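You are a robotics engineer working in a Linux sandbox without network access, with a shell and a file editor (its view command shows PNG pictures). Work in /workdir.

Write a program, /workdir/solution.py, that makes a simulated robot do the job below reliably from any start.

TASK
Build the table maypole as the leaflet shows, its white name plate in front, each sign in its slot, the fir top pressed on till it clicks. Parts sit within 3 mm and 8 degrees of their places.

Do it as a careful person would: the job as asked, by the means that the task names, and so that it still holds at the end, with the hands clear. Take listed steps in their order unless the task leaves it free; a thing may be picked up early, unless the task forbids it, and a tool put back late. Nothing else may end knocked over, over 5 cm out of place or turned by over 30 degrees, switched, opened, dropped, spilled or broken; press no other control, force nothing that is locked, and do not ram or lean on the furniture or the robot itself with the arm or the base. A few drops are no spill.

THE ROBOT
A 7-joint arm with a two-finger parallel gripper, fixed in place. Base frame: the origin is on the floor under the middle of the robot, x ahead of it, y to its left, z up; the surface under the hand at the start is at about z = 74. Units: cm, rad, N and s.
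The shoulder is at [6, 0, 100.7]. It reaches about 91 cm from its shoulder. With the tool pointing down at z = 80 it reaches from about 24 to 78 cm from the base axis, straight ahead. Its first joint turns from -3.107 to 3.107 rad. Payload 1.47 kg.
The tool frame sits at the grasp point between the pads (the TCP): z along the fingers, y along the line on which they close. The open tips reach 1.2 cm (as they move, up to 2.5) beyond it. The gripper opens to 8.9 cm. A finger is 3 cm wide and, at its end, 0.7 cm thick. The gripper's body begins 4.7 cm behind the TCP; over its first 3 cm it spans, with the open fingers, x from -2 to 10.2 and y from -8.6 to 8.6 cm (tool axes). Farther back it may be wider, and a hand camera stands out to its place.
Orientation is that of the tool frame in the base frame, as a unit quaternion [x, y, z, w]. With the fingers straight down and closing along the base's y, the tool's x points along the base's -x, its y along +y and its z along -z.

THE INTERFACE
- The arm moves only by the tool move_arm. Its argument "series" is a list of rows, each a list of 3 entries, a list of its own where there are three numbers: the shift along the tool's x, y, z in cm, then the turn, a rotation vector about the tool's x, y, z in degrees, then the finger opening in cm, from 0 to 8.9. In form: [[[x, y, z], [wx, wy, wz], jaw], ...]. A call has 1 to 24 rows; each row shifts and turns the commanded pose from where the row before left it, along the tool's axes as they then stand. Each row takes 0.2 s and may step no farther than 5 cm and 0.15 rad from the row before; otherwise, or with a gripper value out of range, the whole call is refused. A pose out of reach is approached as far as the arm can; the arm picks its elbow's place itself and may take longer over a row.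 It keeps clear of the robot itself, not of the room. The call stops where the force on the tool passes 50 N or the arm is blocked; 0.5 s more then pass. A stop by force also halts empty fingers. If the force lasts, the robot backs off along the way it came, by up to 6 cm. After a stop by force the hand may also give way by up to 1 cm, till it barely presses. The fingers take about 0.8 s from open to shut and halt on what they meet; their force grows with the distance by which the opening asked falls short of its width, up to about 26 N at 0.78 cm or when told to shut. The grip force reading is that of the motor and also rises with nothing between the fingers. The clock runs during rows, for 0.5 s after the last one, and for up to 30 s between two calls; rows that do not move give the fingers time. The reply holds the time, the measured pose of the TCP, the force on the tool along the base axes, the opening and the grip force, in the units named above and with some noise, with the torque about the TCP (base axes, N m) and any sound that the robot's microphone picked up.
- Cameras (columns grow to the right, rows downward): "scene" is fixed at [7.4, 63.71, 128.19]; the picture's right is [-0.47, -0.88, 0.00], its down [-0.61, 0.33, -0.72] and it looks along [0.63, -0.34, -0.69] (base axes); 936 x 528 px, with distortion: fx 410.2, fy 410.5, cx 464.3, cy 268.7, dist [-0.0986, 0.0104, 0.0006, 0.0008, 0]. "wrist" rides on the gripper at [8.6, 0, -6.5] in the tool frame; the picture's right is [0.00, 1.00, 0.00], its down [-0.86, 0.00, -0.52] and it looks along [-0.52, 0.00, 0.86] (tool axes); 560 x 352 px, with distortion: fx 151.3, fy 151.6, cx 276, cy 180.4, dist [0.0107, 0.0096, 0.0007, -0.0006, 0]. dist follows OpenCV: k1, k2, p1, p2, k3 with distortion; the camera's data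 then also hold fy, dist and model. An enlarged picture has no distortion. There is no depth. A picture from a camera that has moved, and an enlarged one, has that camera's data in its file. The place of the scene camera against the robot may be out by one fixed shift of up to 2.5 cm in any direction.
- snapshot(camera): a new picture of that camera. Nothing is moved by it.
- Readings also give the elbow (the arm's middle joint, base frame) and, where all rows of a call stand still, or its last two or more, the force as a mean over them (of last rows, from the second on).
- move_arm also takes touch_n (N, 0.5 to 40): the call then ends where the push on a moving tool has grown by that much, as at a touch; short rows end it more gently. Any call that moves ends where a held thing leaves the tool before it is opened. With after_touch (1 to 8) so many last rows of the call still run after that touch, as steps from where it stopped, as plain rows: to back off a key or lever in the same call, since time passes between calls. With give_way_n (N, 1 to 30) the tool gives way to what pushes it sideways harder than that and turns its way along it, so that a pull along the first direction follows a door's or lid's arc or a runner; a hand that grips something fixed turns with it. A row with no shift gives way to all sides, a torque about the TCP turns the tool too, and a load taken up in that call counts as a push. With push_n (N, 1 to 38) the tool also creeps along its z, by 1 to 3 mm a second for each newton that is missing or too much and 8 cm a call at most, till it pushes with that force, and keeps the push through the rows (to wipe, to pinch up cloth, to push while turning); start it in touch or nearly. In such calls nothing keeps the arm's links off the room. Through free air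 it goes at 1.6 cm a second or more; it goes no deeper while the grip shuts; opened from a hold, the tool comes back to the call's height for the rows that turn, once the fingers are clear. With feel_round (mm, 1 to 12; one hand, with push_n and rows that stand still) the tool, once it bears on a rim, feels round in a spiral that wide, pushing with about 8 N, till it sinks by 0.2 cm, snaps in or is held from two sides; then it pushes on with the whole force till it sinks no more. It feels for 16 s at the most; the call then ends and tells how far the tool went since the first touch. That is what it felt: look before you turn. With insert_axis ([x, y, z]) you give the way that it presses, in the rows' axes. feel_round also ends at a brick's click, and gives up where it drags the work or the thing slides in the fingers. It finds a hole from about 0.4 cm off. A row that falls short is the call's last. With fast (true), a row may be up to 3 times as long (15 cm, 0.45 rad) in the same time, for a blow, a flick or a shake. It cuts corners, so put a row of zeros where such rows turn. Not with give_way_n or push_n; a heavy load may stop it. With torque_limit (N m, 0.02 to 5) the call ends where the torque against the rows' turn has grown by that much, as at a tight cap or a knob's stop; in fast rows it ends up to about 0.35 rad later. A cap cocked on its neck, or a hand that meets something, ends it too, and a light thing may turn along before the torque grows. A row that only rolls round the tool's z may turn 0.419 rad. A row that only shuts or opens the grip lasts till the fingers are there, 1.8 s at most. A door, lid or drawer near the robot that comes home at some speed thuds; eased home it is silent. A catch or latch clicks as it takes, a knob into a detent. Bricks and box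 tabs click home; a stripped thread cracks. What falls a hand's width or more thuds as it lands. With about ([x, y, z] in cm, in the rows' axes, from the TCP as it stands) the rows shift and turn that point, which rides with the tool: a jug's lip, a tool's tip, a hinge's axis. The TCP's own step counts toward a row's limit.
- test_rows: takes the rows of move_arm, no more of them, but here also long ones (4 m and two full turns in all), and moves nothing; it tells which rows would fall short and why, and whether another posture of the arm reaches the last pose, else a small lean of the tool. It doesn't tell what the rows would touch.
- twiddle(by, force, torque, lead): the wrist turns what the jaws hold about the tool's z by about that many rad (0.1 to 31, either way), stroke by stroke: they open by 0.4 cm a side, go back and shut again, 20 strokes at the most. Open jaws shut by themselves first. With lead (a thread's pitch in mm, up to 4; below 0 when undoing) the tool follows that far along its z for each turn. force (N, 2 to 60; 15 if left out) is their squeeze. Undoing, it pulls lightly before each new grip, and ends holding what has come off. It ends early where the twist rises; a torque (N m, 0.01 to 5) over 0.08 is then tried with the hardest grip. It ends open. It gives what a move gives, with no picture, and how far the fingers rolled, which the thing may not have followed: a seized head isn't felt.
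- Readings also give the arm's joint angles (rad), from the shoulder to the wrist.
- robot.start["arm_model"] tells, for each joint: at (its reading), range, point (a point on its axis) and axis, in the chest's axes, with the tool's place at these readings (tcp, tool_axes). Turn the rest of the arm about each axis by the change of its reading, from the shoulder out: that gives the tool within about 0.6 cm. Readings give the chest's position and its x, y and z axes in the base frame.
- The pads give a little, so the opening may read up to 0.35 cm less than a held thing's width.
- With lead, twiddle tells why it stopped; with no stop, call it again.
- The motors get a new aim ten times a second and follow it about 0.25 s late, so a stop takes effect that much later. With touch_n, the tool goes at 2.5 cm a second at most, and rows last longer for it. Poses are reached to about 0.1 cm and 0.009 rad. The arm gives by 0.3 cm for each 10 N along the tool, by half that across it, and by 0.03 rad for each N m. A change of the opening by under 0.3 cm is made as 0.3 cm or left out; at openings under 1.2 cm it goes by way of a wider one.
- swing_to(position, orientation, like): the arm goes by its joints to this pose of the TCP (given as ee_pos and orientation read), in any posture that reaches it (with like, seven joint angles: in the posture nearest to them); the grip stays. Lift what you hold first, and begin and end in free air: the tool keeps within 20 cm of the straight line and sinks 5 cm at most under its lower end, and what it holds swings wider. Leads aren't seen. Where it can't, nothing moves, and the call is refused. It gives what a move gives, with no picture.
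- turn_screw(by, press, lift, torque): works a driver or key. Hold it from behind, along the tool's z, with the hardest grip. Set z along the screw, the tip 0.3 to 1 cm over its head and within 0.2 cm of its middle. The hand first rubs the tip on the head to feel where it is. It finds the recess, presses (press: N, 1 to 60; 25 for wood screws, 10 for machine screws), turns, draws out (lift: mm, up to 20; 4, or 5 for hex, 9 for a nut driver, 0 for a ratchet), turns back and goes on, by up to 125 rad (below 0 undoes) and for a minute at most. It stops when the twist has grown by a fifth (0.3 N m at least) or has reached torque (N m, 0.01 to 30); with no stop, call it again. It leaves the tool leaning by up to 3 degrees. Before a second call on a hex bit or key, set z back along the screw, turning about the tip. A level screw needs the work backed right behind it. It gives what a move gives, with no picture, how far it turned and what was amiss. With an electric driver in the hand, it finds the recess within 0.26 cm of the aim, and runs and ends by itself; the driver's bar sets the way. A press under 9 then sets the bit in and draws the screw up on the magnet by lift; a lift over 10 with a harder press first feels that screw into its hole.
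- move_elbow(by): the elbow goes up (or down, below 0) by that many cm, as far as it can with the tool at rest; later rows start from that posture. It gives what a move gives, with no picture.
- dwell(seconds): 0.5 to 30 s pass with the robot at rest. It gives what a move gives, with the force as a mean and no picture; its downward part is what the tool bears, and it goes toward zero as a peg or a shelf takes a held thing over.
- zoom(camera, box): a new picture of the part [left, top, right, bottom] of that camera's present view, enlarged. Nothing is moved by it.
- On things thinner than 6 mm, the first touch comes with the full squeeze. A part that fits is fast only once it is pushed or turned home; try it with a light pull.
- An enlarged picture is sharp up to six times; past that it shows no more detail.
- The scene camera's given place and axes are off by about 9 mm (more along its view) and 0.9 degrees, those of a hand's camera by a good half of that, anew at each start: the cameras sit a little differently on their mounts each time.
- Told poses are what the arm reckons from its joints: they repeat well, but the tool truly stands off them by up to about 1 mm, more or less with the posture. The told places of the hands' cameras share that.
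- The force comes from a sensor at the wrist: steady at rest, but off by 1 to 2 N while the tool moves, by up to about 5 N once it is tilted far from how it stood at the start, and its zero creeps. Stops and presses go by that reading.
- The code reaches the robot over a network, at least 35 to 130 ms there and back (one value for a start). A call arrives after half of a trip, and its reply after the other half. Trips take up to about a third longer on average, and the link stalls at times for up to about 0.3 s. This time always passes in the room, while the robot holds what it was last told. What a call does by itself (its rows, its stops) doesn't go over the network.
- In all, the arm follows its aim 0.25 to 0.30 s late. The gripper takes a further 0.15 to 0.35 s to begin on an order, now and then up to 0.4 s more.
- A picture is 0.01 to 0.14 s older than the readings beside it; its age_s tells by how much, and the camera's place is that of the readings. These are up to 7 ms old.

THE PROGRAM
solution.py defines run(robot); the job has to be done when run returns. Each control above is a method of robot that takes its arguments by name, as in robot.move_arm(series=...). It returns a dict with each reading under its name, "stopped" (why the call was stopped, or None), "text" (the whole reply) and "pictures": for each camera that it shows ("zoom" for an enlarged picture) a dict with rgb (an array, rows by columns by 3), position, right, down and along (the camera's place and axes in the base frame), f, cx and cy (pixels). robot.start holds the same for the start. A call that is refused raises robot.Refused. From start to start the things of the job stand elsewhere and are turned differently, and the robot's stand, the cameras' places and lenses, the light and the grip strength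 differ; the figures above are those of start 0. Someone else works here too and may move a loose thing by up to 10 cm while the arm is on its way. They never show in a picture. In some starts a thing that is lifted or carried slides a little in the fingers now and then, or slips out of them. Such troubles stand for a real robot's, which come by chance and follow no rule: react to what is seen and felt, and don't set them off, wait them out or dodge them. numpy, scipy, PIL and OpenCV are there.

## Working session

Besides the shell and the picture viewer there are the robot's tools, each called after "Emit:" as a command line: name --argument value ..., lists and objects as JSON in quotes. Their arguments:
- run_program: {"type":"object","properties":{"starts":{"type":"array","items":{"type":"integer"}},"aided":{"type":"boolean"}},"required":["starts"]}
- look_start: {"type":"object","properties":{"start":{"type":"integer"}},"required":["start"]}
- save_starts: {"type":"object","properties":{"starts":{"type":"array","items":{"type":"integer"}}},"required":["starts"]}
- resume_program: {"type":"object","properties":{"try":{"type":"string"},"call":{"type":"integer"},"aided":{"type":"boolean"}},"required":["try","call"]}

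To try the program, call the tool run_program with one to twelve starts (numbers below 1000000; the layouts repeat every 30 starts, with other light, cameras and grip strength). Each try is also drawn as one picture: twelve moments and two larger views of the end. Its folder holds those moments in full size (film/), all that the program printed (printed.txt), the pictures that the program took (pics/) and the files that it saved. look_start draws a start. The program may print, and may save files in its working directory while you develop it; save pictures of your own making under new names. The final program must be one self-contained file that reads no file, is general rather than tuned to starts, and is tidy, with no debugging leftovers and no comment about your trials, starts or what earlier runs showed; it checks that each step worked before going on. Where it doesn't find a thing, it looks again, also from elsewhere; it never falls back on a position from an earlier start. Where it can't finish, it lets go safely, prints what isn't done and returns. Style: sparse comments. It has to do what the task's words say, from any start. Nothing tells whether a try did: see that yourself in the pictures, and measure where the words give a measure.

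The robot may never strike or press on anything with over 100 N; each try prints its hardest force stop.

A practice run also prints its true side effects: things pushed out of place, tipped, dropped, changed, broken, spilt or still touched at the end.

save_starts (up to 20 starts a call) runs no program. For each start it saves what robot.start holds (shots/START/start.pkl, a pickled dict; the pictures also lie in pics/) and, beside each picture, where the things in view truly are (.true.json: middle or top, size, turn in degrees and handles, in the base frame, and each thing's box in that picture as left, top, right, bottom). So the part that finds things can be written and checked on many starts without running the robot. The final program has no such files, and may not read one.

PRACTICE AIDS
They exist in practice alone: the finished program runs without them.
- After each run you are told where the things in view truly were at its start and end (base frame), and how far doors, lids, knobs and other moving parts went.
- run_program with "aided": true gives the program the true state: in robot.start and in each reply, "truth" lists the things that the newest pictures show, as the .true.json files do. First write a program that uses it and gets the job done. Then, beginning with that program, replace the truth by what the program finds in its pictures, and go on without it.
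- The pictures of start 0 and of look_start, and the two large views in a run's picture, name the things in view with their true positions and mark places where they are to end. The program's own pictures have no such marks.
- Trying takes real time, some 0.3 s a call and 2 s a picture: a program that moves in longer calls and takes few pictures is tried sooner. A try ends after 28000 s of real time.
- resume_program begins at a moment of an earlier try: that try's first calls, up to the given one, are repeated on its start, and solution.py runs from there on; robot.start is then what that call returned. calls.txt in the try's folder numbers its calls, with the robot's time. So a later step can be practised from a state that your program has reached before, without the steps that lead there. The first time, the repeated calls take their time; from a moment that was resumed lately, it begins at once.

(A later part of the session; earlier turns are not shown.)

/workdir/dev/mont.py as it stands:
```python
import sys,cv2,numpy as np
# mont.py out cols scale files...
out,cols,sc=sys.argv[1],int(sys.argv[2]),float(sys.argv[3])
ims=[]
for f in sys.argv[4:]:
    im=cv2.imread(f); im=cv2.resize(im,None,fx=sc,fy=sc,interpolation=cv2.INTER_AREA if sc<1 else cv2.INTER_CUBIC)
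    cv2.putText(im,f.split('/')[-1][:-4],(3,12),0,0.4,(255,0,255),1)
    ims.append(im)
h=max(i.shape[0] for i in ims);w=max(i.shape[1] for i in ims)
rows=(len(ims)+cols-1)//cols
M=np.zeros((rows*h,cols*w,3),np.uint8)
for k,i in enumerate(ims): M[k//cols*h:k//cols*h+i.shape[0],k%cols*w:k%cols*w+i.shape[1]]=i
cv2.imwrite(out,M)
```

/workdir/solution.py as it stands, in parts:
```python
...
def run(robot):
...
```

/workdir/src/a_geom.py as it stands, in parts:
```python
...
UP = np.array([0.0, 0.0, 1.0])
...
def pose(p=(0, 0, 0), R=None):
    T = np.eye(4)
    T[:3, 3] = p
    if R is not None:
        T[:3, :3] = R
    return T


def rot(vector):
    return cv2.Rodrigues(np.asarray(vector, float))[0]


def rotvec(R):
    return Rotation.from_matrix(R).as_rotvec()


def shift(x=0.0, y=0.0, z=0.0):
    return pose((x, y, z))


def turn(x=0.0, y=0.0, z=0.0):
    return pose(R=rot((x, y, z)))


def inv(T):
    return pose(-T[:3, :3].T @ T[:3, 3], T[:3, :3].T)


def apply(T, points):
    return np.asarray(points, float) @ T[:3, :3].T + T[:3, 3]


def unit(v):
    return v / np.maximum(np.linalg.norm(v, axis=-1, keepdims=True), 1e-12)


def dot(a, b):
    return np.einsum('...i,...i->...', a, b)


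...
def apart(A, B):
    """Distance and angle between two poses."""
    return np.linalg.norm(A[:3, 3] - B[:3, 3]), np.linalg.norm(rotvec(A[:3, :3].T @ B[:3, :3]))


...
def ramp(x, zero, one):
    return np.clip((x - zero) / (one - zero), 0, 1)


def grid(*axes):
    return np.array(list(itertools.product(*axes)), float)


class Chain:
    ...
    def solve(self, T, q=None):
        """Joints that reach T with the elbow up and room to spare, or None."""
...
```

```bash
cd /workdir; grep -h -E "REFUSED|no ik" runs/007*/printed.txt | cut -c1-200 | head; python3 dev/mont.py dev/a.png 3 1 $(ls runs/007_start4/pics/*zoom.png | head -10) $(ls runs/007_start26/pics/*zoom.png | head -1) $(ls runs/007_start27/pics/*zoom.png | head -3 | tail -1)
```

```text
no ik [34.64810023 28.97570418 89.20536984]
no ik [33.8 63.3 98.7]
no ik [18.4 68.  96.5]
no ik [27.9 64.7 98.7]
no ik [28.93467624 34.85256551 89.20536984]
```

View /workdir/dev/a.png

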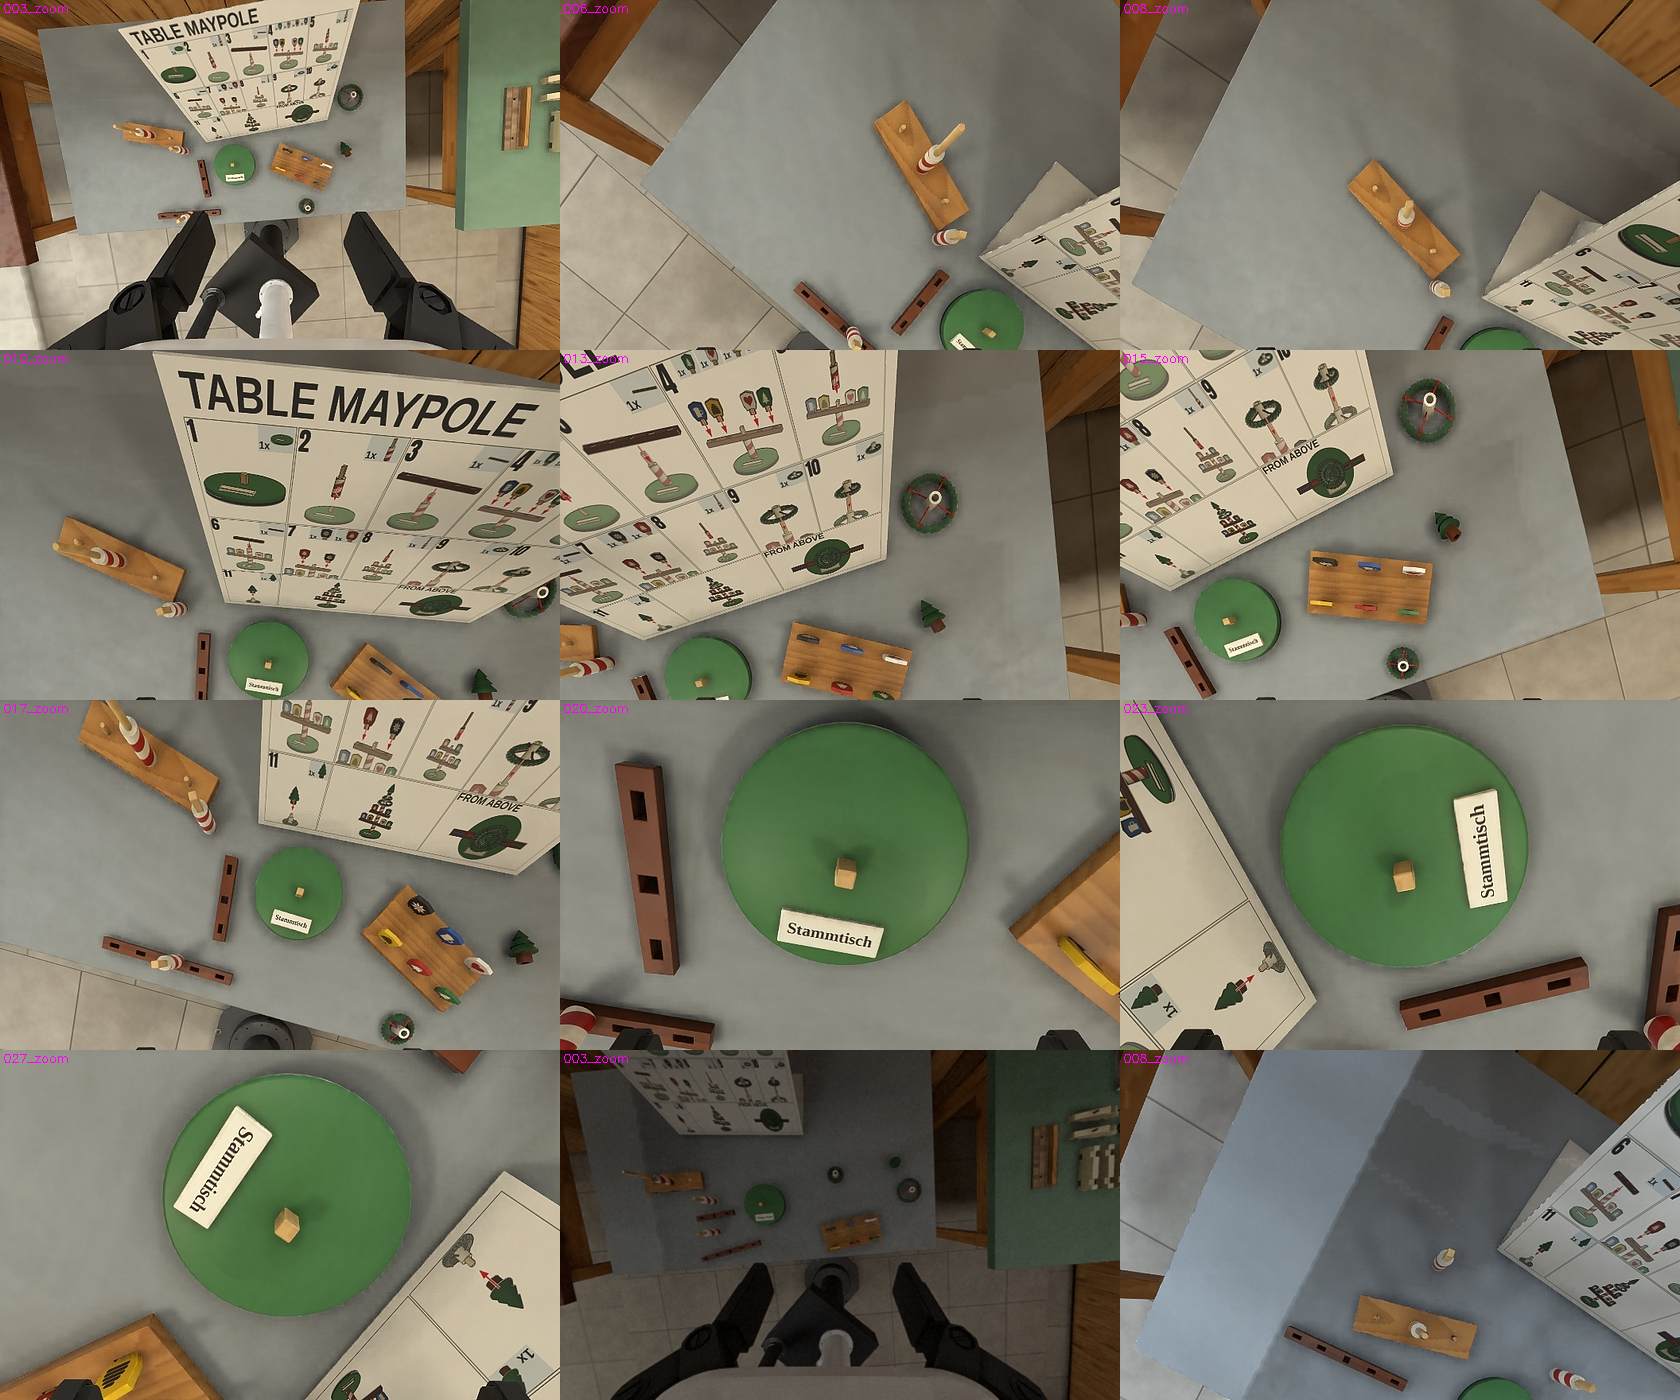

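```bash
cd /workdir; cat > src/b_shapes.py <<'E'


# ---------------------------------------------------------------- shapes

ANY, GREEN, RED, BROWN, WOOD, YELLOW, BLUE, WHITE, BLACK, STRIPED = range(10)


def circle(radius, z, n=40):
    a = np.arange(n) * 2 * np.pi / n
    return np.c_[radius * np.cos(a), radius * np.sin(a), np.full(n, z)]


def rectangle(sx, sy, z, x=0.0, y=0.0):
    return np.array([[x + i * sx / 2, y + j * sy / 2, z] for i, j in ((1, 1), (-1, 1), (-1, -1), (1, -1))])


def spaced(a, b, gap):
    n = max(1, int(np.linalg.norm(b - a) / gap + 0.47))
    return a + (b - a) * ((np.arange(n) + 0.5) / n)[:, None]


class Solid:
    """A convex body between two like polygons. Its edges count in a fit with the given weight."""

    def __init__(self, low, high, colour, bevel=0.0, weight=1.0, capped=True):
        self.low, self.high = low, high
        self.colour, self.bevel, self.weight, self.capped = colour, bevel, weight, capped
        self.smooth = len(low) > 7
        self.corners = np.vstack([low, high])
        self.middle = self.corners.mean(0)
        self.radius = np.linalg.norm(self.corners - self.middle, axis=1).max()
        cap = np.cross(low[1] - low[0], low[2] - low[1])
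        normals = unit(np.vstack([np.cross(np.roll(low, -1, 0) - low, high - low), cap, cap]))
        anchors = np.vstack([low, low[0], high[0]])
        self.normals = normals * np.sign(dot(normals, anchors - self.middle))[:, None]
        self.offsets = dot(self.normals, anchors)

    def edges(self, gap):
        n, rows = len(self.low), []
        for i in range(n):
            lines = [(self.low[i], self.high[i], (i - 1) % n, not self.smooth)]
            if self.capped:
                lines += [(ring[i], ring[(i + 1) % n], n + k, True) for k, ring in enumerate((self.low, self.high))]
            for a, b, other, sharp in lines:
                n1, n2 = self.normals[i], self.normals[other]
                points = spaced(a, b, gap)
                weight = self.weight * np.linalg.norm(b - a) / len(points)
                rows.append(edge_rows(points, unit(b - a), n1, n2, -n1 - n2, self.colour, weight, sharp,
                                      self.bevel * sharp))
        return np.vstack(rows)

    def skin(self, gap, rng):
        """Points spread over the surface, with their normals."""
        low, high, n = self.low, self.high, len(self.low)
        low2, high2, side = np.roll(low, -1, 0), np.roll(high, -1, 0), np.arange(n)
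        fans = [(low, low2, high, side), (high, high2, low2, side)]
        if self.capped:
            fans += [(low, low2, np.tile(low.mean(0), (n, 1)), np.full(n, n)),
                     (high, high2, np.tile(high.mean(0), (n, 1)), np.full(n, n + 1))]
        a, b, c, face = (np.concatenate(column) for column in zip(*fans))
        area = np.cumsum(np.linalg.norm(np.cross(b - a, c - a), axis=1) / 2)
        count = int(area[-1] / gap ** 2) + 1
        k = np.searchsorted(area, (np.arange(count) + 0.5) / count * area[-1])
        s, t = np.sqrt(rng.random((count, 1))), rng.random((count, 1))
        return a[k] + s * (b[k] - a[k] + t * (c[k] - b[k])), self.normals[face[k]]

    def distance(self, points):
        """A lower bound of the distance; below zero inside."""
        return (points @ self.normals.T - self.offsets).max(1)

    def hides(self, eye, points, grow):
        rays = eye - points
        off = np.linalg.norm(np.cross(self.middle - points, unit(rays)), axis=1)
        near = np.flatnonzero(off < self.radius + grow)
        hidden = np.zeros(len(points), bool)
        if len(near):
            rate = rays[near] @ self.normals.T
            t = (self.offsets + grow - points[near] @ self.normals.T) / np.where(rate == 0, 1e-12, rate)
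            enter = np.where(rate < 0, t, 0).max(1, initial=0)
            hidden[near] = enter < np.where(rate >= 0, t, 1).min(1, initial=1)
        return hidden


def edge_rows(points, tangent, n1, n2, inward, colour, weight, sharp=True, bevel=0.0):
    vectors = [np.broadcast_to(v, points.shape) for v in (tangent, n1, n2, unit(inward))]
    return np.hstack([points, *vectors, np.tile([colour, weight, sharp, bevel], (len(points), 1))])


def box(sx, sy, z0, z1, colour, x=0.0, y=0.0, **options):
    return Solid(rectangle(sx, sy, z0, x, y), rectangle(sx, sy, z1, x, y), colour, **options)


def cone(r0, z0, r1, z1, colour, n=40, **options):
    return Solid(circle(r0, z0, n), circle(r1, z1, n), colour, **options)


def rod(a, b, radius, colour, **options):
    u = unit(np.cross(b - a, UP))
    ring = circle(radius, 0, 8)[:, :2] @ np.array([u, unit(np.cross(b - a, u))])
    return Solid(a + ring, b + ring, colour, capped=False, **options)


def rim(outline, normal=UP, gap=0.12, weight=1.0):
    """Edges of a hole in a flat face."""
    rows = []
    for a, b in zip(outline, np.roll(outline, -1, 0)):
        points = spaced(a, b, gap)
        rows.append(edge_rows(points, unit(b - a), normal, normal, (a + b) / 2 - outline.mean(0), ANY,
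                              weight * np.linalg.norm(b - a) / len(points)))
    return np.vstack(rows)


class Shape:
    """A thing as the cameras see it: edges, coloured surface points and the solids that hide them."""

    def __init__(self, solids, marks=(), paint=None, gap=0.15):
        self.solids = solids
        self.corners = np.vstack([s.corners for s in solids])
        self.middle = (self.corners.min(0) + self.corners.max(0)) / 2
        self.radius = np.linalg.norm(self.corners - self.middle, axis=1).max()
        self.edges = np.vstack([s.edges(gap) for s in solids] + list(marks))
        self.edges = self.edges[self.edges[:, 16] > 0]
        rng = np.random.default_rng(0)
        skins = [s.skin(1.7 * gap, rng) for s in solids]
        points, normals = (np.vstack(column) for column in zip(*skins))
        colours = np.concatenate([np.full(len(p), s.colour) for s, (p, _) in zip(solids, skins)])
        if paint:
            colours = paint(points, normals, colours)
        keep = rng.permutation(np.flatnonzero(self.distance(points + 0.02 * normals) > 0))
        self.points, self.normals, self.colours = points[keep], normals[keep], colours[keep]
        cloud = np.vstack([self.corners, self.edges[:, :3], self.points])
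        self.cloud = cloud[np.unique(np.round(cloud / (3 * gap)), axis=0, return_index=True)[1]]

    def distance(self, points):
        return np.min([s.distance(points) for s in self.solids], axis=0)

    def hides(self, eye, points, grow=-0.012):
        return np.any([s.hides(eye, points, grow) for s in self.solids], axis=0)


def pole_shape(body, top, pitch=2.4, phase=0.0, share=0.5, radius=1.1):
    """A white rod with one red band wound round it, and the given top."""
    marks = []
    for start, inward in ((0.0, UP), (share, -UP)):
        z = np.arange(0.15, body - 0.15, 0.04)
        a = 2 * np.pi * (z / pitch - start) - phase
        out = np.c_[np.cos(a), np.sin(a), 0 * a]
        tangent = unit(np.cross(UP, out) * 2 * np.pi * radius + pitch * UP)
        marks.append(edge_rows(radius * out + np.outer(z, UP), tangent, out, out, inward, RED, 0.1))

    def paint(p, n, colours):
        band = (p[:, 2] / pitch - (np.arctan2(p[:, 1], p[:, 0]) + phase) / (2 * np.pi)) % 1 < share
        return np.where(colours == STRIPED, np.where(band & (np.abs(n[:, 2]) < 0.5), RED, WHITE), colours)
    return Shape([cone(radius, 0, radius, body, STRIPED)] + top, marks, paint)
E
cat > src/c_vision.py <<'E'


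# ---------------------------------------------------------------- seeing

def colour_maps(image):
    """How well each pixel suits each colour; the image is scaled so that the table is (1, 1, 1)."""
    r, g, b = cv2.split(image)
    total = r + g + b + 0.03
    x, y, light = (r - g) / total, (g - b) / total, total / 3
    strength, hue = np.hypot(x, y), np.degrees(np.arctan2(y, x))

    def within(v, a, b, c, d):
        return np.minimum(ramp(v, a, b), ramp(v, d, c))
    red = within(hue, -35, -20, 10, 18) * ramp(strength, 0.14, 0.26)
    pale = ramp(strength, 0.125, 0.085)
    white = pale * np.maximum(ramp(light, 1.05, 1.3), 0.8 * ramp(x + y, 0.02, 0.045) * ramp(light, 0.35, 0.55))
    return np.array([
        np.full_like(r, 0.6),
        within(hue, 85, 105, 165, 180) * ramp(strength, 0.035, 0.085),
        red,
        within(hue, 2, 12, 29, 37) * within(strength, 0.06, 0.11, 0.38, 0.5) * ramp(light, 1.3, 1.0),
        within(hue, 27, 36, 60, 72) * within(strength, 0.065, 0.105, 0.3, 0.38),
        within(hue, 44, 52, 80, 92) * ramp(strength, 0.18, 0.28),
        within(hue, -170, -150, -95, -75) * ramp(strength, 0.05, 0.11),
        white,
        ramp(light, 0.55, 0.33) * ramp(strength, 0.22, 0.13),
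        np.minimum(red + white, 1)], np.float32)


class View:
    """An undistorted picture. Its camera sits at mount on the hand, which stood at hand."""

    def __init__(self, picture, hand, mount, table_colour, jaw):
        self.hand, self.mount, self.jaw = hand, mount, jaw
        self.f, self.centre = picture['f'], np.array([picture['cx'], picture['cy']])
        self.image = cv2.GaussianBlur(picture['rgb'].astype(np.float32) / np.float32(table_colour), (0, 0), 0.7)
        self.size = np.array(self.image.shape[1::-1])
        self.colours = colour_maps(self.image)
        level = np.sqrt(cv2.blur(self.image.mean(2), (9, 9)) + 0.1)[..., None]
        self.gx = cv2.Scharr(self.image, cv2.CV_32F, 1, 0) / (32 * level)
        self.gy = cv2.Scharr(self.image, cv2.CV_32F, 0, 1) / (32 * level)
        self.spread = {}

    @property
    def camera(self):
        return self.hand @ self.mount

    def project(self, points):
        p = apply(inv(self.camera), points)
        return self.centre + self.f * p[..., :2] / np.maximum(p[..., 2:], 0.01)

    def inside(self, pixels, margin=2):
        return np.all((pixels > margin) & (pixels < self.size - 1 - margin), axis=-1)

    def scale(self, point):
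        """Pixels to the cm at that point."""
        return self.f / max(apply(inv(self.camera), point)[2], 1.0)

    def maps(self, slack):
        """Colour maps, then edge maps for eight directions, widened by about slack pixels."""
        slack = int(np.round(1.5 ** np.round(np.log(max(slack, 1)) / np.log(1.5))))
        if slack not in self.spread:
            xx, yy, xy = dot(self.gx, self.gx), dot(self.gy, self.gy), dot(self.gx, self.gy)
            strength = np.sqrt(np.hypot(xx - yy, 2 * xy))
            angle = np.arctan2(2 * xy, xx - yy)
            disc = cv2.getStructuringElement(cv2.MORPH_ELLIPSE, (slack // 2 * 2 + 1,) * 2)
            edges = [cv2.dilate(np.float32(ramp(strength, 0.015, 0.11) * ramp(np.cos(angle - k * np.pi / 4), 0.3, 0.9)),
                                disc) for k in range(8)]
            blurred = [cv2.GaussianBlur(m, (0, 0), 0.5 * slack) for m in list(self.colours) + edges]
            self.spread[slack] = np.uint8(255 * np.array(blurred))
        return self.spread[slack]


def sample(image, pixels):
    pixels = np.float32(pixels)
    return cv2.remap(image, pixels[..., 0], pixels[..., 1], cv2.INTER_CUBIC, borderMode=cv2.BORDER_REPLICATE)


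def in_sight(shape, T, view, points, others):
    """Which of the shape's points lie in the picture, hidden by nothing."""
    eye, world = view.camera[:3, 3], apply(T, points)
    seen = np.flatnonzero(view.inside(view.project(world)))
    target = apply(T, shape.middle)
    blockers = [(shape, T, -0.012)] + [(s, P, 0.06) for s, P in others]
    blockers += [(FINGER, view.hand @ P, 0.05) for P in finger_poses(view.jaw)]
    for other, P, grow in blockers:
        middle = apply(P, other.middle) - eye
        along = np.clip(middle @ (target - eye) / np.sum((target - eye) ** 2), 0, 1)
        if len(seen) and np.linalg.norm(middle - along * (target - eye)) < other.radius + shape.radius:
            back = inv(P)
            seen = seen[~other.hides(apply(back, eye), apply(back, world[seen]), grow)]
    return seen


def outline(shape, T, view, others=()):
    """The visible edge points, and in the picture their places and outward normals."""
    e = shape.edges
    eye = apply(inv(T), view.camera[:3, 3])
    rays = unit(eye - e[:, :3])
    c1, c2 = dot(rays, e[:, 6:9]), dot(rays, e[:, 9:12])
    brink = (c1 > 0) != (c2 > 0)
    index = np.flatnonzero(brink | (e[:, 17] > 0) & (np.minimum(c1, c2) > 0.12))
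    index = index[in_sight(shape, T, view, e[index, :3], others)]
    e, rays, brink = e[index], rays[index], brink[index]
    n1, n2, inward = e[:, 6:9], e[:, 9:12], e[:, 12:15]
    across = unit(np.cross(rays, e[:, 3:6]))
    across *= np.where(dot(across, inward) > 0, -1, 1)[:, None]
    # a rounded edge shows a little inside the sharp one
    bulge = np.where(brink[:, None], across, -inward)
    points = e[:, :3] + e[:, 18:] * (bulge - (n1 + n2) / (1 + dot(n1, n2))[:, None])
    pixels = view.project(apply(T, points))
    tangent = unit(view.project(apply(T, points + 0.01 * e[:, 3:6])) - pixels)
    normal = np.c_[-tangent[:, 1], tangent[:, 0]]
    normal *= np.sign(dot(normal, view.project(apply(T, points + 0.01 * across)) - pixels))[:, None]
    crease = ~brink & (dot(n1, n2) < 0.99)
    return points, pixels, normal, e[:, 15].astype(int), e[:, 16] * np.where(crease, 0.3, 1.0), index


def surface(shape, T, view, others=(), most=400):
    eye = apply(inv(T), view.camera[:3, 3])
    index = np.flatnonzero((dot(unit(eye - shape.points), shape.normals) > 0.2) & (shape.colours != ANY))[:most]
    seen = index[in_sight(shape, T, view, shape.points[index], others)]
    return shape.points[seen], shape.colours[seen], len(seen) / max(len(index), 1)


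def match(shape, T, view, reach, others=()):
    """Looks up to reach cm to both sides of each edge point for that edge in the picture."""
    points, pixels, normal, colour, weight, index = outline(shape, T, view, others)
    if not len(points):
        return points, pixels, normal, weight, weight, index
    span = max(2.0, reach * view.scale(apply(T, shape.middle)))
    t = np.arange(-np.ceil(span) - 1, np.ceil(span) + 1.1, 0.5)
    line = pixels[:, None] + t[:, None] * normal[:, None]
    gx, gy = sample(view.gx, line), sample(view.gy, line)
    nx, ny = normal[:, :1, None], normal[:, 1:, None]
    step = np.linalg.norm(gx * nx + gy * ny, axis=2)
    clean = np.maximum(step - 1.2 * np.linalg.norm(gx * ny - gy * nx, axis=2) - 0.008, 0)
    within = np.clip(np.round(line - 2.5 * normal[:, None]), 0, view.size - 1).astype(int)
    merit = clean / (clean + 0.05) * (0.4 + 0.6 * view.colours[colour[:, None], within[..., 1], within[..., 0]])
    merit = merit[:, 2:-2] * ((step[:, 2:-2] >= step[:, 1:-3]) & (step[:, 2:-2] > step[:, 3:-1]))
    k = np.argmax(merit * np.exp(-(t[2:-2] / span) ** 2), axis=1)
    rows = np.arange(len(k))
    before, peak, after = step[rows, k], step[rows, k + 2], step[rows, k + 4]
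    offset = t[k + 2] + np.clip(0.5 * (after - before) / np.maximum(2 * peak - before - after, 1e-6), -0.5, 0.5)
    return points, pixels + offset[:, None] * normal, normal, weight * merit[rows, k], weight, index


def refine(shape, T, views, spread, others=(), reaches=(0.3, 0.2, 0.12, 0.07, 0.05), prior=None, frame=None):
    """Fits the shape's edges to the views.

    spread tells how far the pose may be from prior along and about the axes of frame,
    by default the base's axes at the shape's origin.
    """
    prior = T if prior is None else prior
    frame = pose(prior[:3, 3]) if frame is None else frame
    change = inv(frame) @ T @ inv(prior) @ frame
    x = np.r_[change[:3, 3], rotvec(change[:3, :3])]
    stiffness = np.diag(1 / np.square(np.maximum(spread, 1e-5)))
    for reach in reaches:
        matches = [(view, match(shape, T, view, reach, others)) for view in views]
        for _ in range(4):
            H, g = stiffness.copy(), -stiffness @ x
            for view, (points, found, normal, weight, _, _) in matches:
                camera, world = view.camera, apply(T, points)
                p = apply(inv(camera), world)
                pull = np.c_[normal, -dot(normal, p[:, :2]) / p[:, 2]] * view.f / p[:, 2:] @ camera[:3, :3].T
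                J = np.hstack([pull @ frame[:3, :3], np.cross(world - apply(frame, x[:3]), pull) @ frame[:3, :3]])
                error = dot(found - view.project(world), normal)
                width = max(0.7, 0.4 * reach * view.scale(apply(T, shape.middle)))
                w = 6 * weight / (1 + (error / width) ** 2) ** 2
                H += J.T @ (J * w[:, None])
                g += J.T @ (w * error)
            x += np.linalg.solve(H, g)
            T = frame @ pose(x[:3], rot(x[3:])) @ inv(frame) @ prior
    return T


def agreement(shape, T, views, others=()):
    """From 0 to 1: how well the edges and the colours in the views bear out the pose."""
    hit = length = good = count = 0.0
    for view in views:
        points, found, normal, weight, full, _ = match(shape, T, view, 0.08, others)
        error = dot(found - view.project(apply(T, points)), normal)
        width = max(1.2, 0.04 * view.scale(apply(T, shape.middle)))
        hit += np.sum(np.minimum(3 * weight, full) * np.exp(-(error / width) ** 2))
        length += full.sum()
        points, colours, _ = surface(shape, T, view, others)
        u, v = np.round(view.project(apply(T, points))).astype(int).T
        good += view.colours[colours, v, u].sum()
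        count += len(points)
    return np.sqrt(hit / (length + 0.5) * good / (count + 5))


def scores(shape, T, offsets, views, slack, others=(), most=50):
    """A quick measure of fit for the pose T shifted by each of the offsets."""
    total, share = np.zeros((2, len(offsets))), 0.3
    for view in views:
        skin, colours, seen = surface(shape, T, view, others, most)
        if seen < 0.15:
            continue
        points, _, normal, _, weight, _ = outline(shape, T, view, others)
        if not len(points):
            continue
        k = np.searchsorted(np.cumsum(weight), (np.arange(most) + 0.5) / most * weight.sum())
        ways = len(view.colours) + np.round(np.arctan2(normal[k, 1], normal[k, 0]) * 8 / np.pi).astype(int) % 8
        maps = view.maps(slack * view.scale(apply(T, shape.middle)))
        pixels = view.project(apply(T, np.vstack([skin, points[k]])) + offsets[:, None])
        pixels = np.clip(pixels + 0.5, 0, view.size - 1).astype(int)
        values = maps[np.r_[colours, ways], pixels[..., 1], pixels[..., 0]]
        total += seen * np.array([values[:, :len(skin)].mean(1), values[:, len(skin):].mean(1)]) / 255
        share += seen
    return np.sqrt(total[0] * total[1]) / share


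def search(shape, poses, offsets, views, slack, others=()):
    """Each of the poses at its best offset, the best first."""
    found = []
    for T in poses:
        values = scores(shape, T, offsets, views, slack, others)
        found.append((values.max(), pose(offsets[values.argmax()]) @ T))
    return sorted(found, key=lambda item: -item[0])
E
cat > dev/dims0.py <<'E'
D=dict(
 foot=dict(rb=7.0,hb=1.0,rg=6.85,hg=2.4,peg=1.0,top=4.2,px=6.4,py=2.4,pc=-4.6,ph=2.7),
 section=dict(body=5.5,peg=1.0,top=8.5,pitch=2.4,phase=0.0,share=0.5,r=1.1,bev=0.08),
 tip=dict(body=5.0,dow=0.5,top=12.5,pitch=2.4,phase=0.0,share=0.5,r=1.1,ch=12.3,rt=0.38),
 long=dict(L=22,W=2,H=1.2,hole=1.1,sx=1.5,sy=0.75,a=4.6,b=9.0),
 short=dict(L=13.2,W=2,H=1.2,hole=1.1,sx=1.5,sy=0.75,a=4.6),
 sign=dict(t=0.6,x0=0.95,z0=1.1,x1=1.5,z1=2.2,x2=1.7,z2=4.5,top=5.0),
 large=dict(r=0.9,ri=0.56,h=2.8,R=3.5,t=0.5,z=0.7,zs=2.0,zb=1.2,rb=3.5),
 small=dict(r=0.9,ri=0.56,h=2.8,R=2.15,t=0.5,z=0.7,zs=2.0,zb=1.2,rb=2.15),
 fir=dict(rt=1.05,ht=1.7,r1=1.8,h1=1.9,r1b=1.0,z2=3.1,r2=1.35,r2b=0.6,z3=4.3,r3=0.95,top=5.7),
)
def build(k,d):
    from types import SimpleNamespace as N
    d=N(**d)
    if k=='foot': return Shape([cone(d.rb,0,d.rb,d.hb,BLACK,96),cone(d.rg,d.hb,d.rg,d.hg,GREEN,96),box(d.peg,d.peg,d.hg,d.top,WOOD,bevel=0.08),box(d.px,d.py,d.hg,d.ph,WHITE,y=d.pc,bevel=0.05)],gap=0.2)
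    if k=='section': return pole_shape(d.body,[box(d.peg,d.peg,d.body-0.2,d.top,WOOD,bevel=d.bev)],d.pitch,d.phase,d.share,d.r)
    if k=='tip': return pole_shape(d.body,[cone(d.dow,d.body,d.dow,d.ch,WOOD),cone(d.dow,d.ch,d.rt,d.top,WOOD)],d.pitch,d.phase,d.share,d.r)
    if k in('long','short'):
        xs=[d.a,-d.a]+([d.b,-d.b] if k=='long' else [])
        return Shape([box(d.L,d.W,0,d.H,BROWN)],[rim(rectangle(d.hole,d.hole,d.H))]+[rim(rectangle(d.sx,d.sy,d.H,x)) for x in xs])
    if k=='sign':
        o=np.array([[d.x0,0,d.z0],[d.x1,0,d.z1],[d.x2,0,d.z2],[0,0,d.top],[-d.x2,0,d.z2],[-d.x1,0,d.z1],[-d.x0,0,d.z0]])
        return Shape([Solid(o-[0,d.t/2,0],o+[0,d.t/2,0],ANY,bevel=0.06)])
    if k in('large','small'):
        ring=circle(d.t,0,10)[:,[0,2,1]]+[d.R,0,d.z]
        S=[cone(d.r,0,d.r,d.h,WHITE)]+[Solid(apply(turn(z=a),ring),apply(turn(z=a+np.pi/8),ring),GREEN,capped=False,weight=0.4) for a in np.arange(16)*np.pi/8]
        S+=[rod(*apply(turn(z=a),[[d.r,0,d.zs],[d.rb,0,d.zb]]),0.12,RED,weight=0.5) for a in np.pi/4+np.arange(4)*np.pi/2]
        return Shape(S,[rim(circle(d.ri,d.h))])
    if k=='fir': return Shape([cone(d.rt,0,d.rt,d.ht,BROWN),cone(d.r1,d.ht,d.r1,d.h1,GREEN),cone(d.r1,d.h1,d.r1b,d.z2,GREEN),cone(d.r2,d.z2,d.r2b,d.z3,GREEN),cone(d.r3,d.z3,0.04,d.top,GREEN)])
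FINGER=Shape([box(3.2,0.8,-4,0,BLACK,y=0.4),box(3.2,1.5,-6,-2,BLACK,y=0.75)])
def tip_reach(jaw): return np.sqrt(5.5**2-(jaw/2-0.9)**2)-3.0
def finger_poses(jaw): return [turn(z=a)@shift(0,jaw/2,tip_reach(jaw)) for a in (0,np.pi)]
E
cat > dev/util.py <<'E'
import pickle,glob,time,sys
np.set_printoptions(precision=3,suppress=True,linewidth=160)
def told(pic): return pose(pic['position'],Rotation.from_matrix(np.array([pic['right'],pic['down'],pic['along']]).T).as_matrix())
def load(run):
    L=pickle.load(open(f'runs/{run}/log.pkl','rb')); fs=sorted(f for f in glob.glob(f'runs/{run}/pics/*.png') if '/000_' not in f)
    assert len(fs)==len(L)
    for l,f in zip(L,fs): l['pic']['rgb']=cv2.imread(f)[:,:,::-1].copy(); l['file']=f
    W=[l for l in L if l['pic']['rgb'].shape[1]==560]
    Ms=[inv(pose(l['p'],l['R']))@told(l['pic']) for l in W]
    M=pose(np.mean([m[:3,3] for m in Ms],0),Rotation.from_matrix([m[:3,:3] for m in Ms]).mean().as_matrix())
    W=[l for l in W if l['cam']=='zoom']
    tc=np.median(np.vstack([l['pic']['rgb'][:200:4,::4].reshape(-1,3) for l in W if l['tag'] in('survey','short cross arm','little fir top','striped pole section')]),0)
    V=[]
    for l in W:
        v=View(l['pic'],told(l['pic'])@inv(M),M,tc,l['w']); v.tag=l['tag']; v.rgb=l['pic']['rgb']; v.file=l['file']; V.append(v)
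    TT={}
    for l in L:
        for t in l['truth'] or []: TT.setdefault((t['name'],round(t['centre'][0]/3),round(t['centre'][1]/3)),t)
    return V,M,list(TT.values())
def draw(v,items,sc=1,others=()):
    im=cv2.resize(np.ascontiguousarray(np.clip(v.image*140,0,255).astype(np.uint8)[:,:,::-1]),None,fx=sc,fy=sc,interpolation=cv2.INTER_CUBIC)
    for s,T in items:
        for p in outline(s,T,v,others)[1]:
            cv2.circle(im,tuple(np.round(((p+0.5)*sc-0.5)*16).astype(int)),10,(255,255,0),-1,cv2.LINE_AA,4)
    return im
def sheet(ims,cols,name='dev/a.png',sc=1):
    h=max(i.shape[0] for i in ims);w=max(i.shape[1] for i in ims);rows=(len(ims)+cols-1)//cols
    M=np.zeros((rows*h,cols*w,3),np.uint8)
    for k,i in enumerate(ims): M[k//cols*h:k//cols*h+i.shape[0],k%cols*w:k%cols*w+i.shape[1]]=i
    cv2.imwrite(name,cv2.resize(M,None,fx=sc,fy=sc,interpolation=cv2.INTER_AREA))
def true_pose(t):
    return pose(t['centre'])@turn(z=np.radians(t['yaw']))@shift(z=-t['size'][2]/2)
E
cat > dev/t2.py <<'E'
for f in('src/a_geom.py','src/b_shapes.py','src/c_vision.py','dev/dims0.py','dev/util.py'): exec(open(f).read())
# feature-based calibration, independent of part models
out={}
for run in['007_start4','007_start10','007_start22','007_start27']:
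    V,M,TT=load(run)
    if run.endswith('t4'): print(M, rotvec(M[:3,:3]))
    sift=cv2.SIFT_create(600,contrastThreshold=0.015,enable_precise_upscale=True); F=[sift.detectAndCompute(cv2.cvtColor(v.rgb,cv2.COLOR_RGB2GRAY),None) for v in V]
    A=[];B=[];I=[];J=[]
    for i in range(len(V)):
        for j in range(i):
            if len(F[i][0])<5 or len(F[j][0])<5 or apart(V[i].camera,V[j].camera)[0]<3: continue
            for m,n in cv2.BFMatcher().knnMatch(F[i][1],F[j][1],k=2):
                if m.distance<0.65*n.distance and F[i][0][m.queryIdx].size<8:
                    A.append(np.r_[(F[i][0][m.queryIdx].pt-V[i].centre)/V[i].f,1]);B.append(np.r_[(F[j][0][m.trainIdx].pt-V[j].centre)/V[j].f,1]);I.append(i);J.append(j)
    A=np.array(A);B=np.array(B);H=np.array([v.hand for v in V]); ff=np.array([v.f for v in V])
    def res(x):
        x=np.r_[x,np.zeros(9-len(x))]
        C=H@(pose(x[:3])@M@turn(*x[3:6])); k=np.array([1+x[6],1+x[6],1]); o=np.r_[x[7:9],0]
        a=np.einsum('nij,nj->ni',C[I,:3,:3],unit(A*k+o/ff[I,None]));b=np.einsum('nij,nj->ni',C[J,:3,:3],unit(B*k+o/ff[J,None]));t=unit(C[I,:3,3]-C[J,:3,3])
        return dot(np.cross(a,b),t)/np.sqrt((np.cross(a,t)**2).sum(1)/ff[J]**2+(np.cross(b,t)**2).sum(1)/ff[I]**2)
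    for n in(6,7,9):
        x=np.zeros(n)
        for s in(5,1,0.3): x=least_squares(res,x,loss='cauchy',f_scale=s).x
        r=res(x); print(run,len(r),(abs(r)<1).sum(),np.median(abs(r[abs(r)<2])).round(3),x[:3],np.degrees(x[3:6]),x[6:]*[100,1,1][:n-6])
        if n==6: out[run]=pose(x[:3])@M@turn(*x[3:6])
pickle.dump(out,open('dev/mounts.pkl','wb'))
E
python3 dev/t2.py
```

```text
[[-0.    -0.856 -0.517  8.706]
 [ 1.    -0.001  0.     0.088]
 [-0.001 -0.517  0.856 -6.302]
 [ 0.     0.     0.     1.   ]] [-0.426 -0.425  1.529]
007_start4 1784 341 0.21 [-0.802 -0.303  0.073] [ 0.422  0.109 -0.261] []
007_start4 1784 1784 0.005 [  2063.374   2002.398 620313.419] [ 24.049 -25.423  91.155] [-100.002]
007_start4 1784 1784 0.001 [  13478.928   -4696.193 3092277.509] [ 23.976 -25.498  90.466] [-100.    0.    0.]
007_start10 3248 128 0.801 [ -7.769   0.055 -26.105] [21.415  0.125  1.282] []
007_start10 3248 3248 0.002 [   -808.03    -7658.236 2756306.577] [30.088 -9.602 34.064] [-100.]
007_start10 3248 3248 0.0 [   29593.453  -113115.673 30002069.408] [31.173  0.767 -3.414] [-100.    0.    0.]
007_start22 3266 709 0.194 [ 0.068 -0.105 -0.352] [-0.15   0.396 -0.249] []
007_start22 3266 3266 0.0 [ 5670255.366 -5032228.144   -24244.242] [-58.035  35.01  -26.45 ] [-100.]
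007_start22 3266 3266 0.0 [  568708.275 -2006723.558   -27677.512] [-55.225  63.316 -45.756] [-100.      -0.001   -0.002]
007_start27 1552 324 0.203 [0.51  0.101 0.173] [-0.241  0.247 -0.283] []
007_start27 1552 1552 0.003 [     543.251      634.354 -1026935.22 ] [ 27.556 -17.734  63.688] [-99.999]
007_start27 1552 1552 0.002 [  -11803.899     2618.664 -1735692.072] [30.647 -8.731 30.647] [-100.    0.    0.]
```

```bash
cd /workdir; cat > dev/t3.py <<'E'
for f in('src/a_geom.py','src/b_shapes.py','src/c_vision.py','dev/dims0.py','dev/util.py'): exec(open(f).read())
import os
if os.path.exists('dev/D.pkl'):
    for k,d in pickle.load(open('dev/D.pkl','rb')).items(): D[k].update(d)
S={k:build(k,d) for k,d in D.items()}
out={};ims=[]
for run in['007_start4','007_start10','007_start22','007_start27']:
    V,M,TT=load(run)
    T0=true_pose([t for t in TT if t['name']=='maypole foot'][0]); s=S['foot']
    VV=[v for v in V if v.tag in('calib','survey','over') and surface(s,T0,v)[2]>0.6]
    ms=[]
    for v in VV:
        T=search(s,[T0],grid(np.arange(-1.6,1.7,0.2),np.arange(-1.6,1.7,0.2),[0]),[v],0.25)[0][1]
        T=refine(s,T,[v],[1,1,1,0.01,0.01,0.05]); ms.append(match(s,T,v,0.05))
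    def res(x):
        r=[]
        for v,m in zip(VV,ms):
            v.mount=pose(x[:3])@M@turn(*x[3:6]); r.append(np.sqrt(m[3]*6)*dot(m[1]-v.project(apply(pose(x[6:9])@T0@turn(z=x[9]),m[0])),m[2]))
        return np.concatenate(r+[x[:3]/0.5,x[3:6]/0.01,x[8:9]/0.01])
    x=np.zeros(10)
    for it in range(3):
        x=least_squares(res,x,loss='soft_l1',f_scale=0.5).x; r=res(x); T=pose(x[6:9])@T0@turn(z=x[9])
        ms=[match(s,T,v,0.1) for v in VV]
    print(run,len(VV),np.median(abs(r)),x[:3],np.degrees(x[3:6]),x[6:9],np.degrees(x[9]))
    out[run]=VV[0].mount
    for v in V: v.mount=out[run]
    if run=='007_start4':
        ims+=[draw(v,[(s,T)]) for v in VV[-2:]]
        K={'striped pole section':'section','striped pole tip':'tip','long cross arm':'long','short cross arm':'short','large wreath':'large','small wreath':'small','red bell sign':'sign','yellow skep sign':'sign'}
        for t in TT:
            if t['name'] in K:
                vs=sorted([v for v in V if v.tag==t['name']],key=lambda v:np.linalg.norm(v.hand[:2,3]-t['centre'][:2]))[:2]
                ims.append(draw(vs[0],[(S[K[t['name']]],true_pose(t))]))
    if run=='007_start22':
        t=[t for t in TT if 'fir top' in t['name']][0]; ims.append(draw([v for v in V if v.tag==t['name']][0],[(S['fir'],true_pose(t))]))
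pickle.dump(out,open('dev/mounts.pkl','wb'))
sheet(ims,3)
E
time python3 dev/t3.py
```

```text
007_start4 11 0.43801109146302275 [-0.906 -0.286 -0.115] [ 0.47   0.126 -0.394] [ 0.035  0.062 -0.001] 1.1827392723498713
007_start10 10 0.4504875063881908 [-0.143 -0.052 -0.605] [0.222 0.626 0.567] [-0.024  0.029 -0.004] -0.6307175529354199
007_start22 11 0.4497872854275611 [ 0.038 -0.111 -0.231] [-0.186  0.357 -0.245] [ 0.074  0.025 -0.586] 0.15851678578001763
007_start27 11 0.4318232804488738 [0.55  0.042 0.286] [-0.445  0.338 -0.134] [ 0.014  0.    -0.609] -0.2519600399643169
real	0m6.818s
user	0m7.354s
sys	0m1.026s
```

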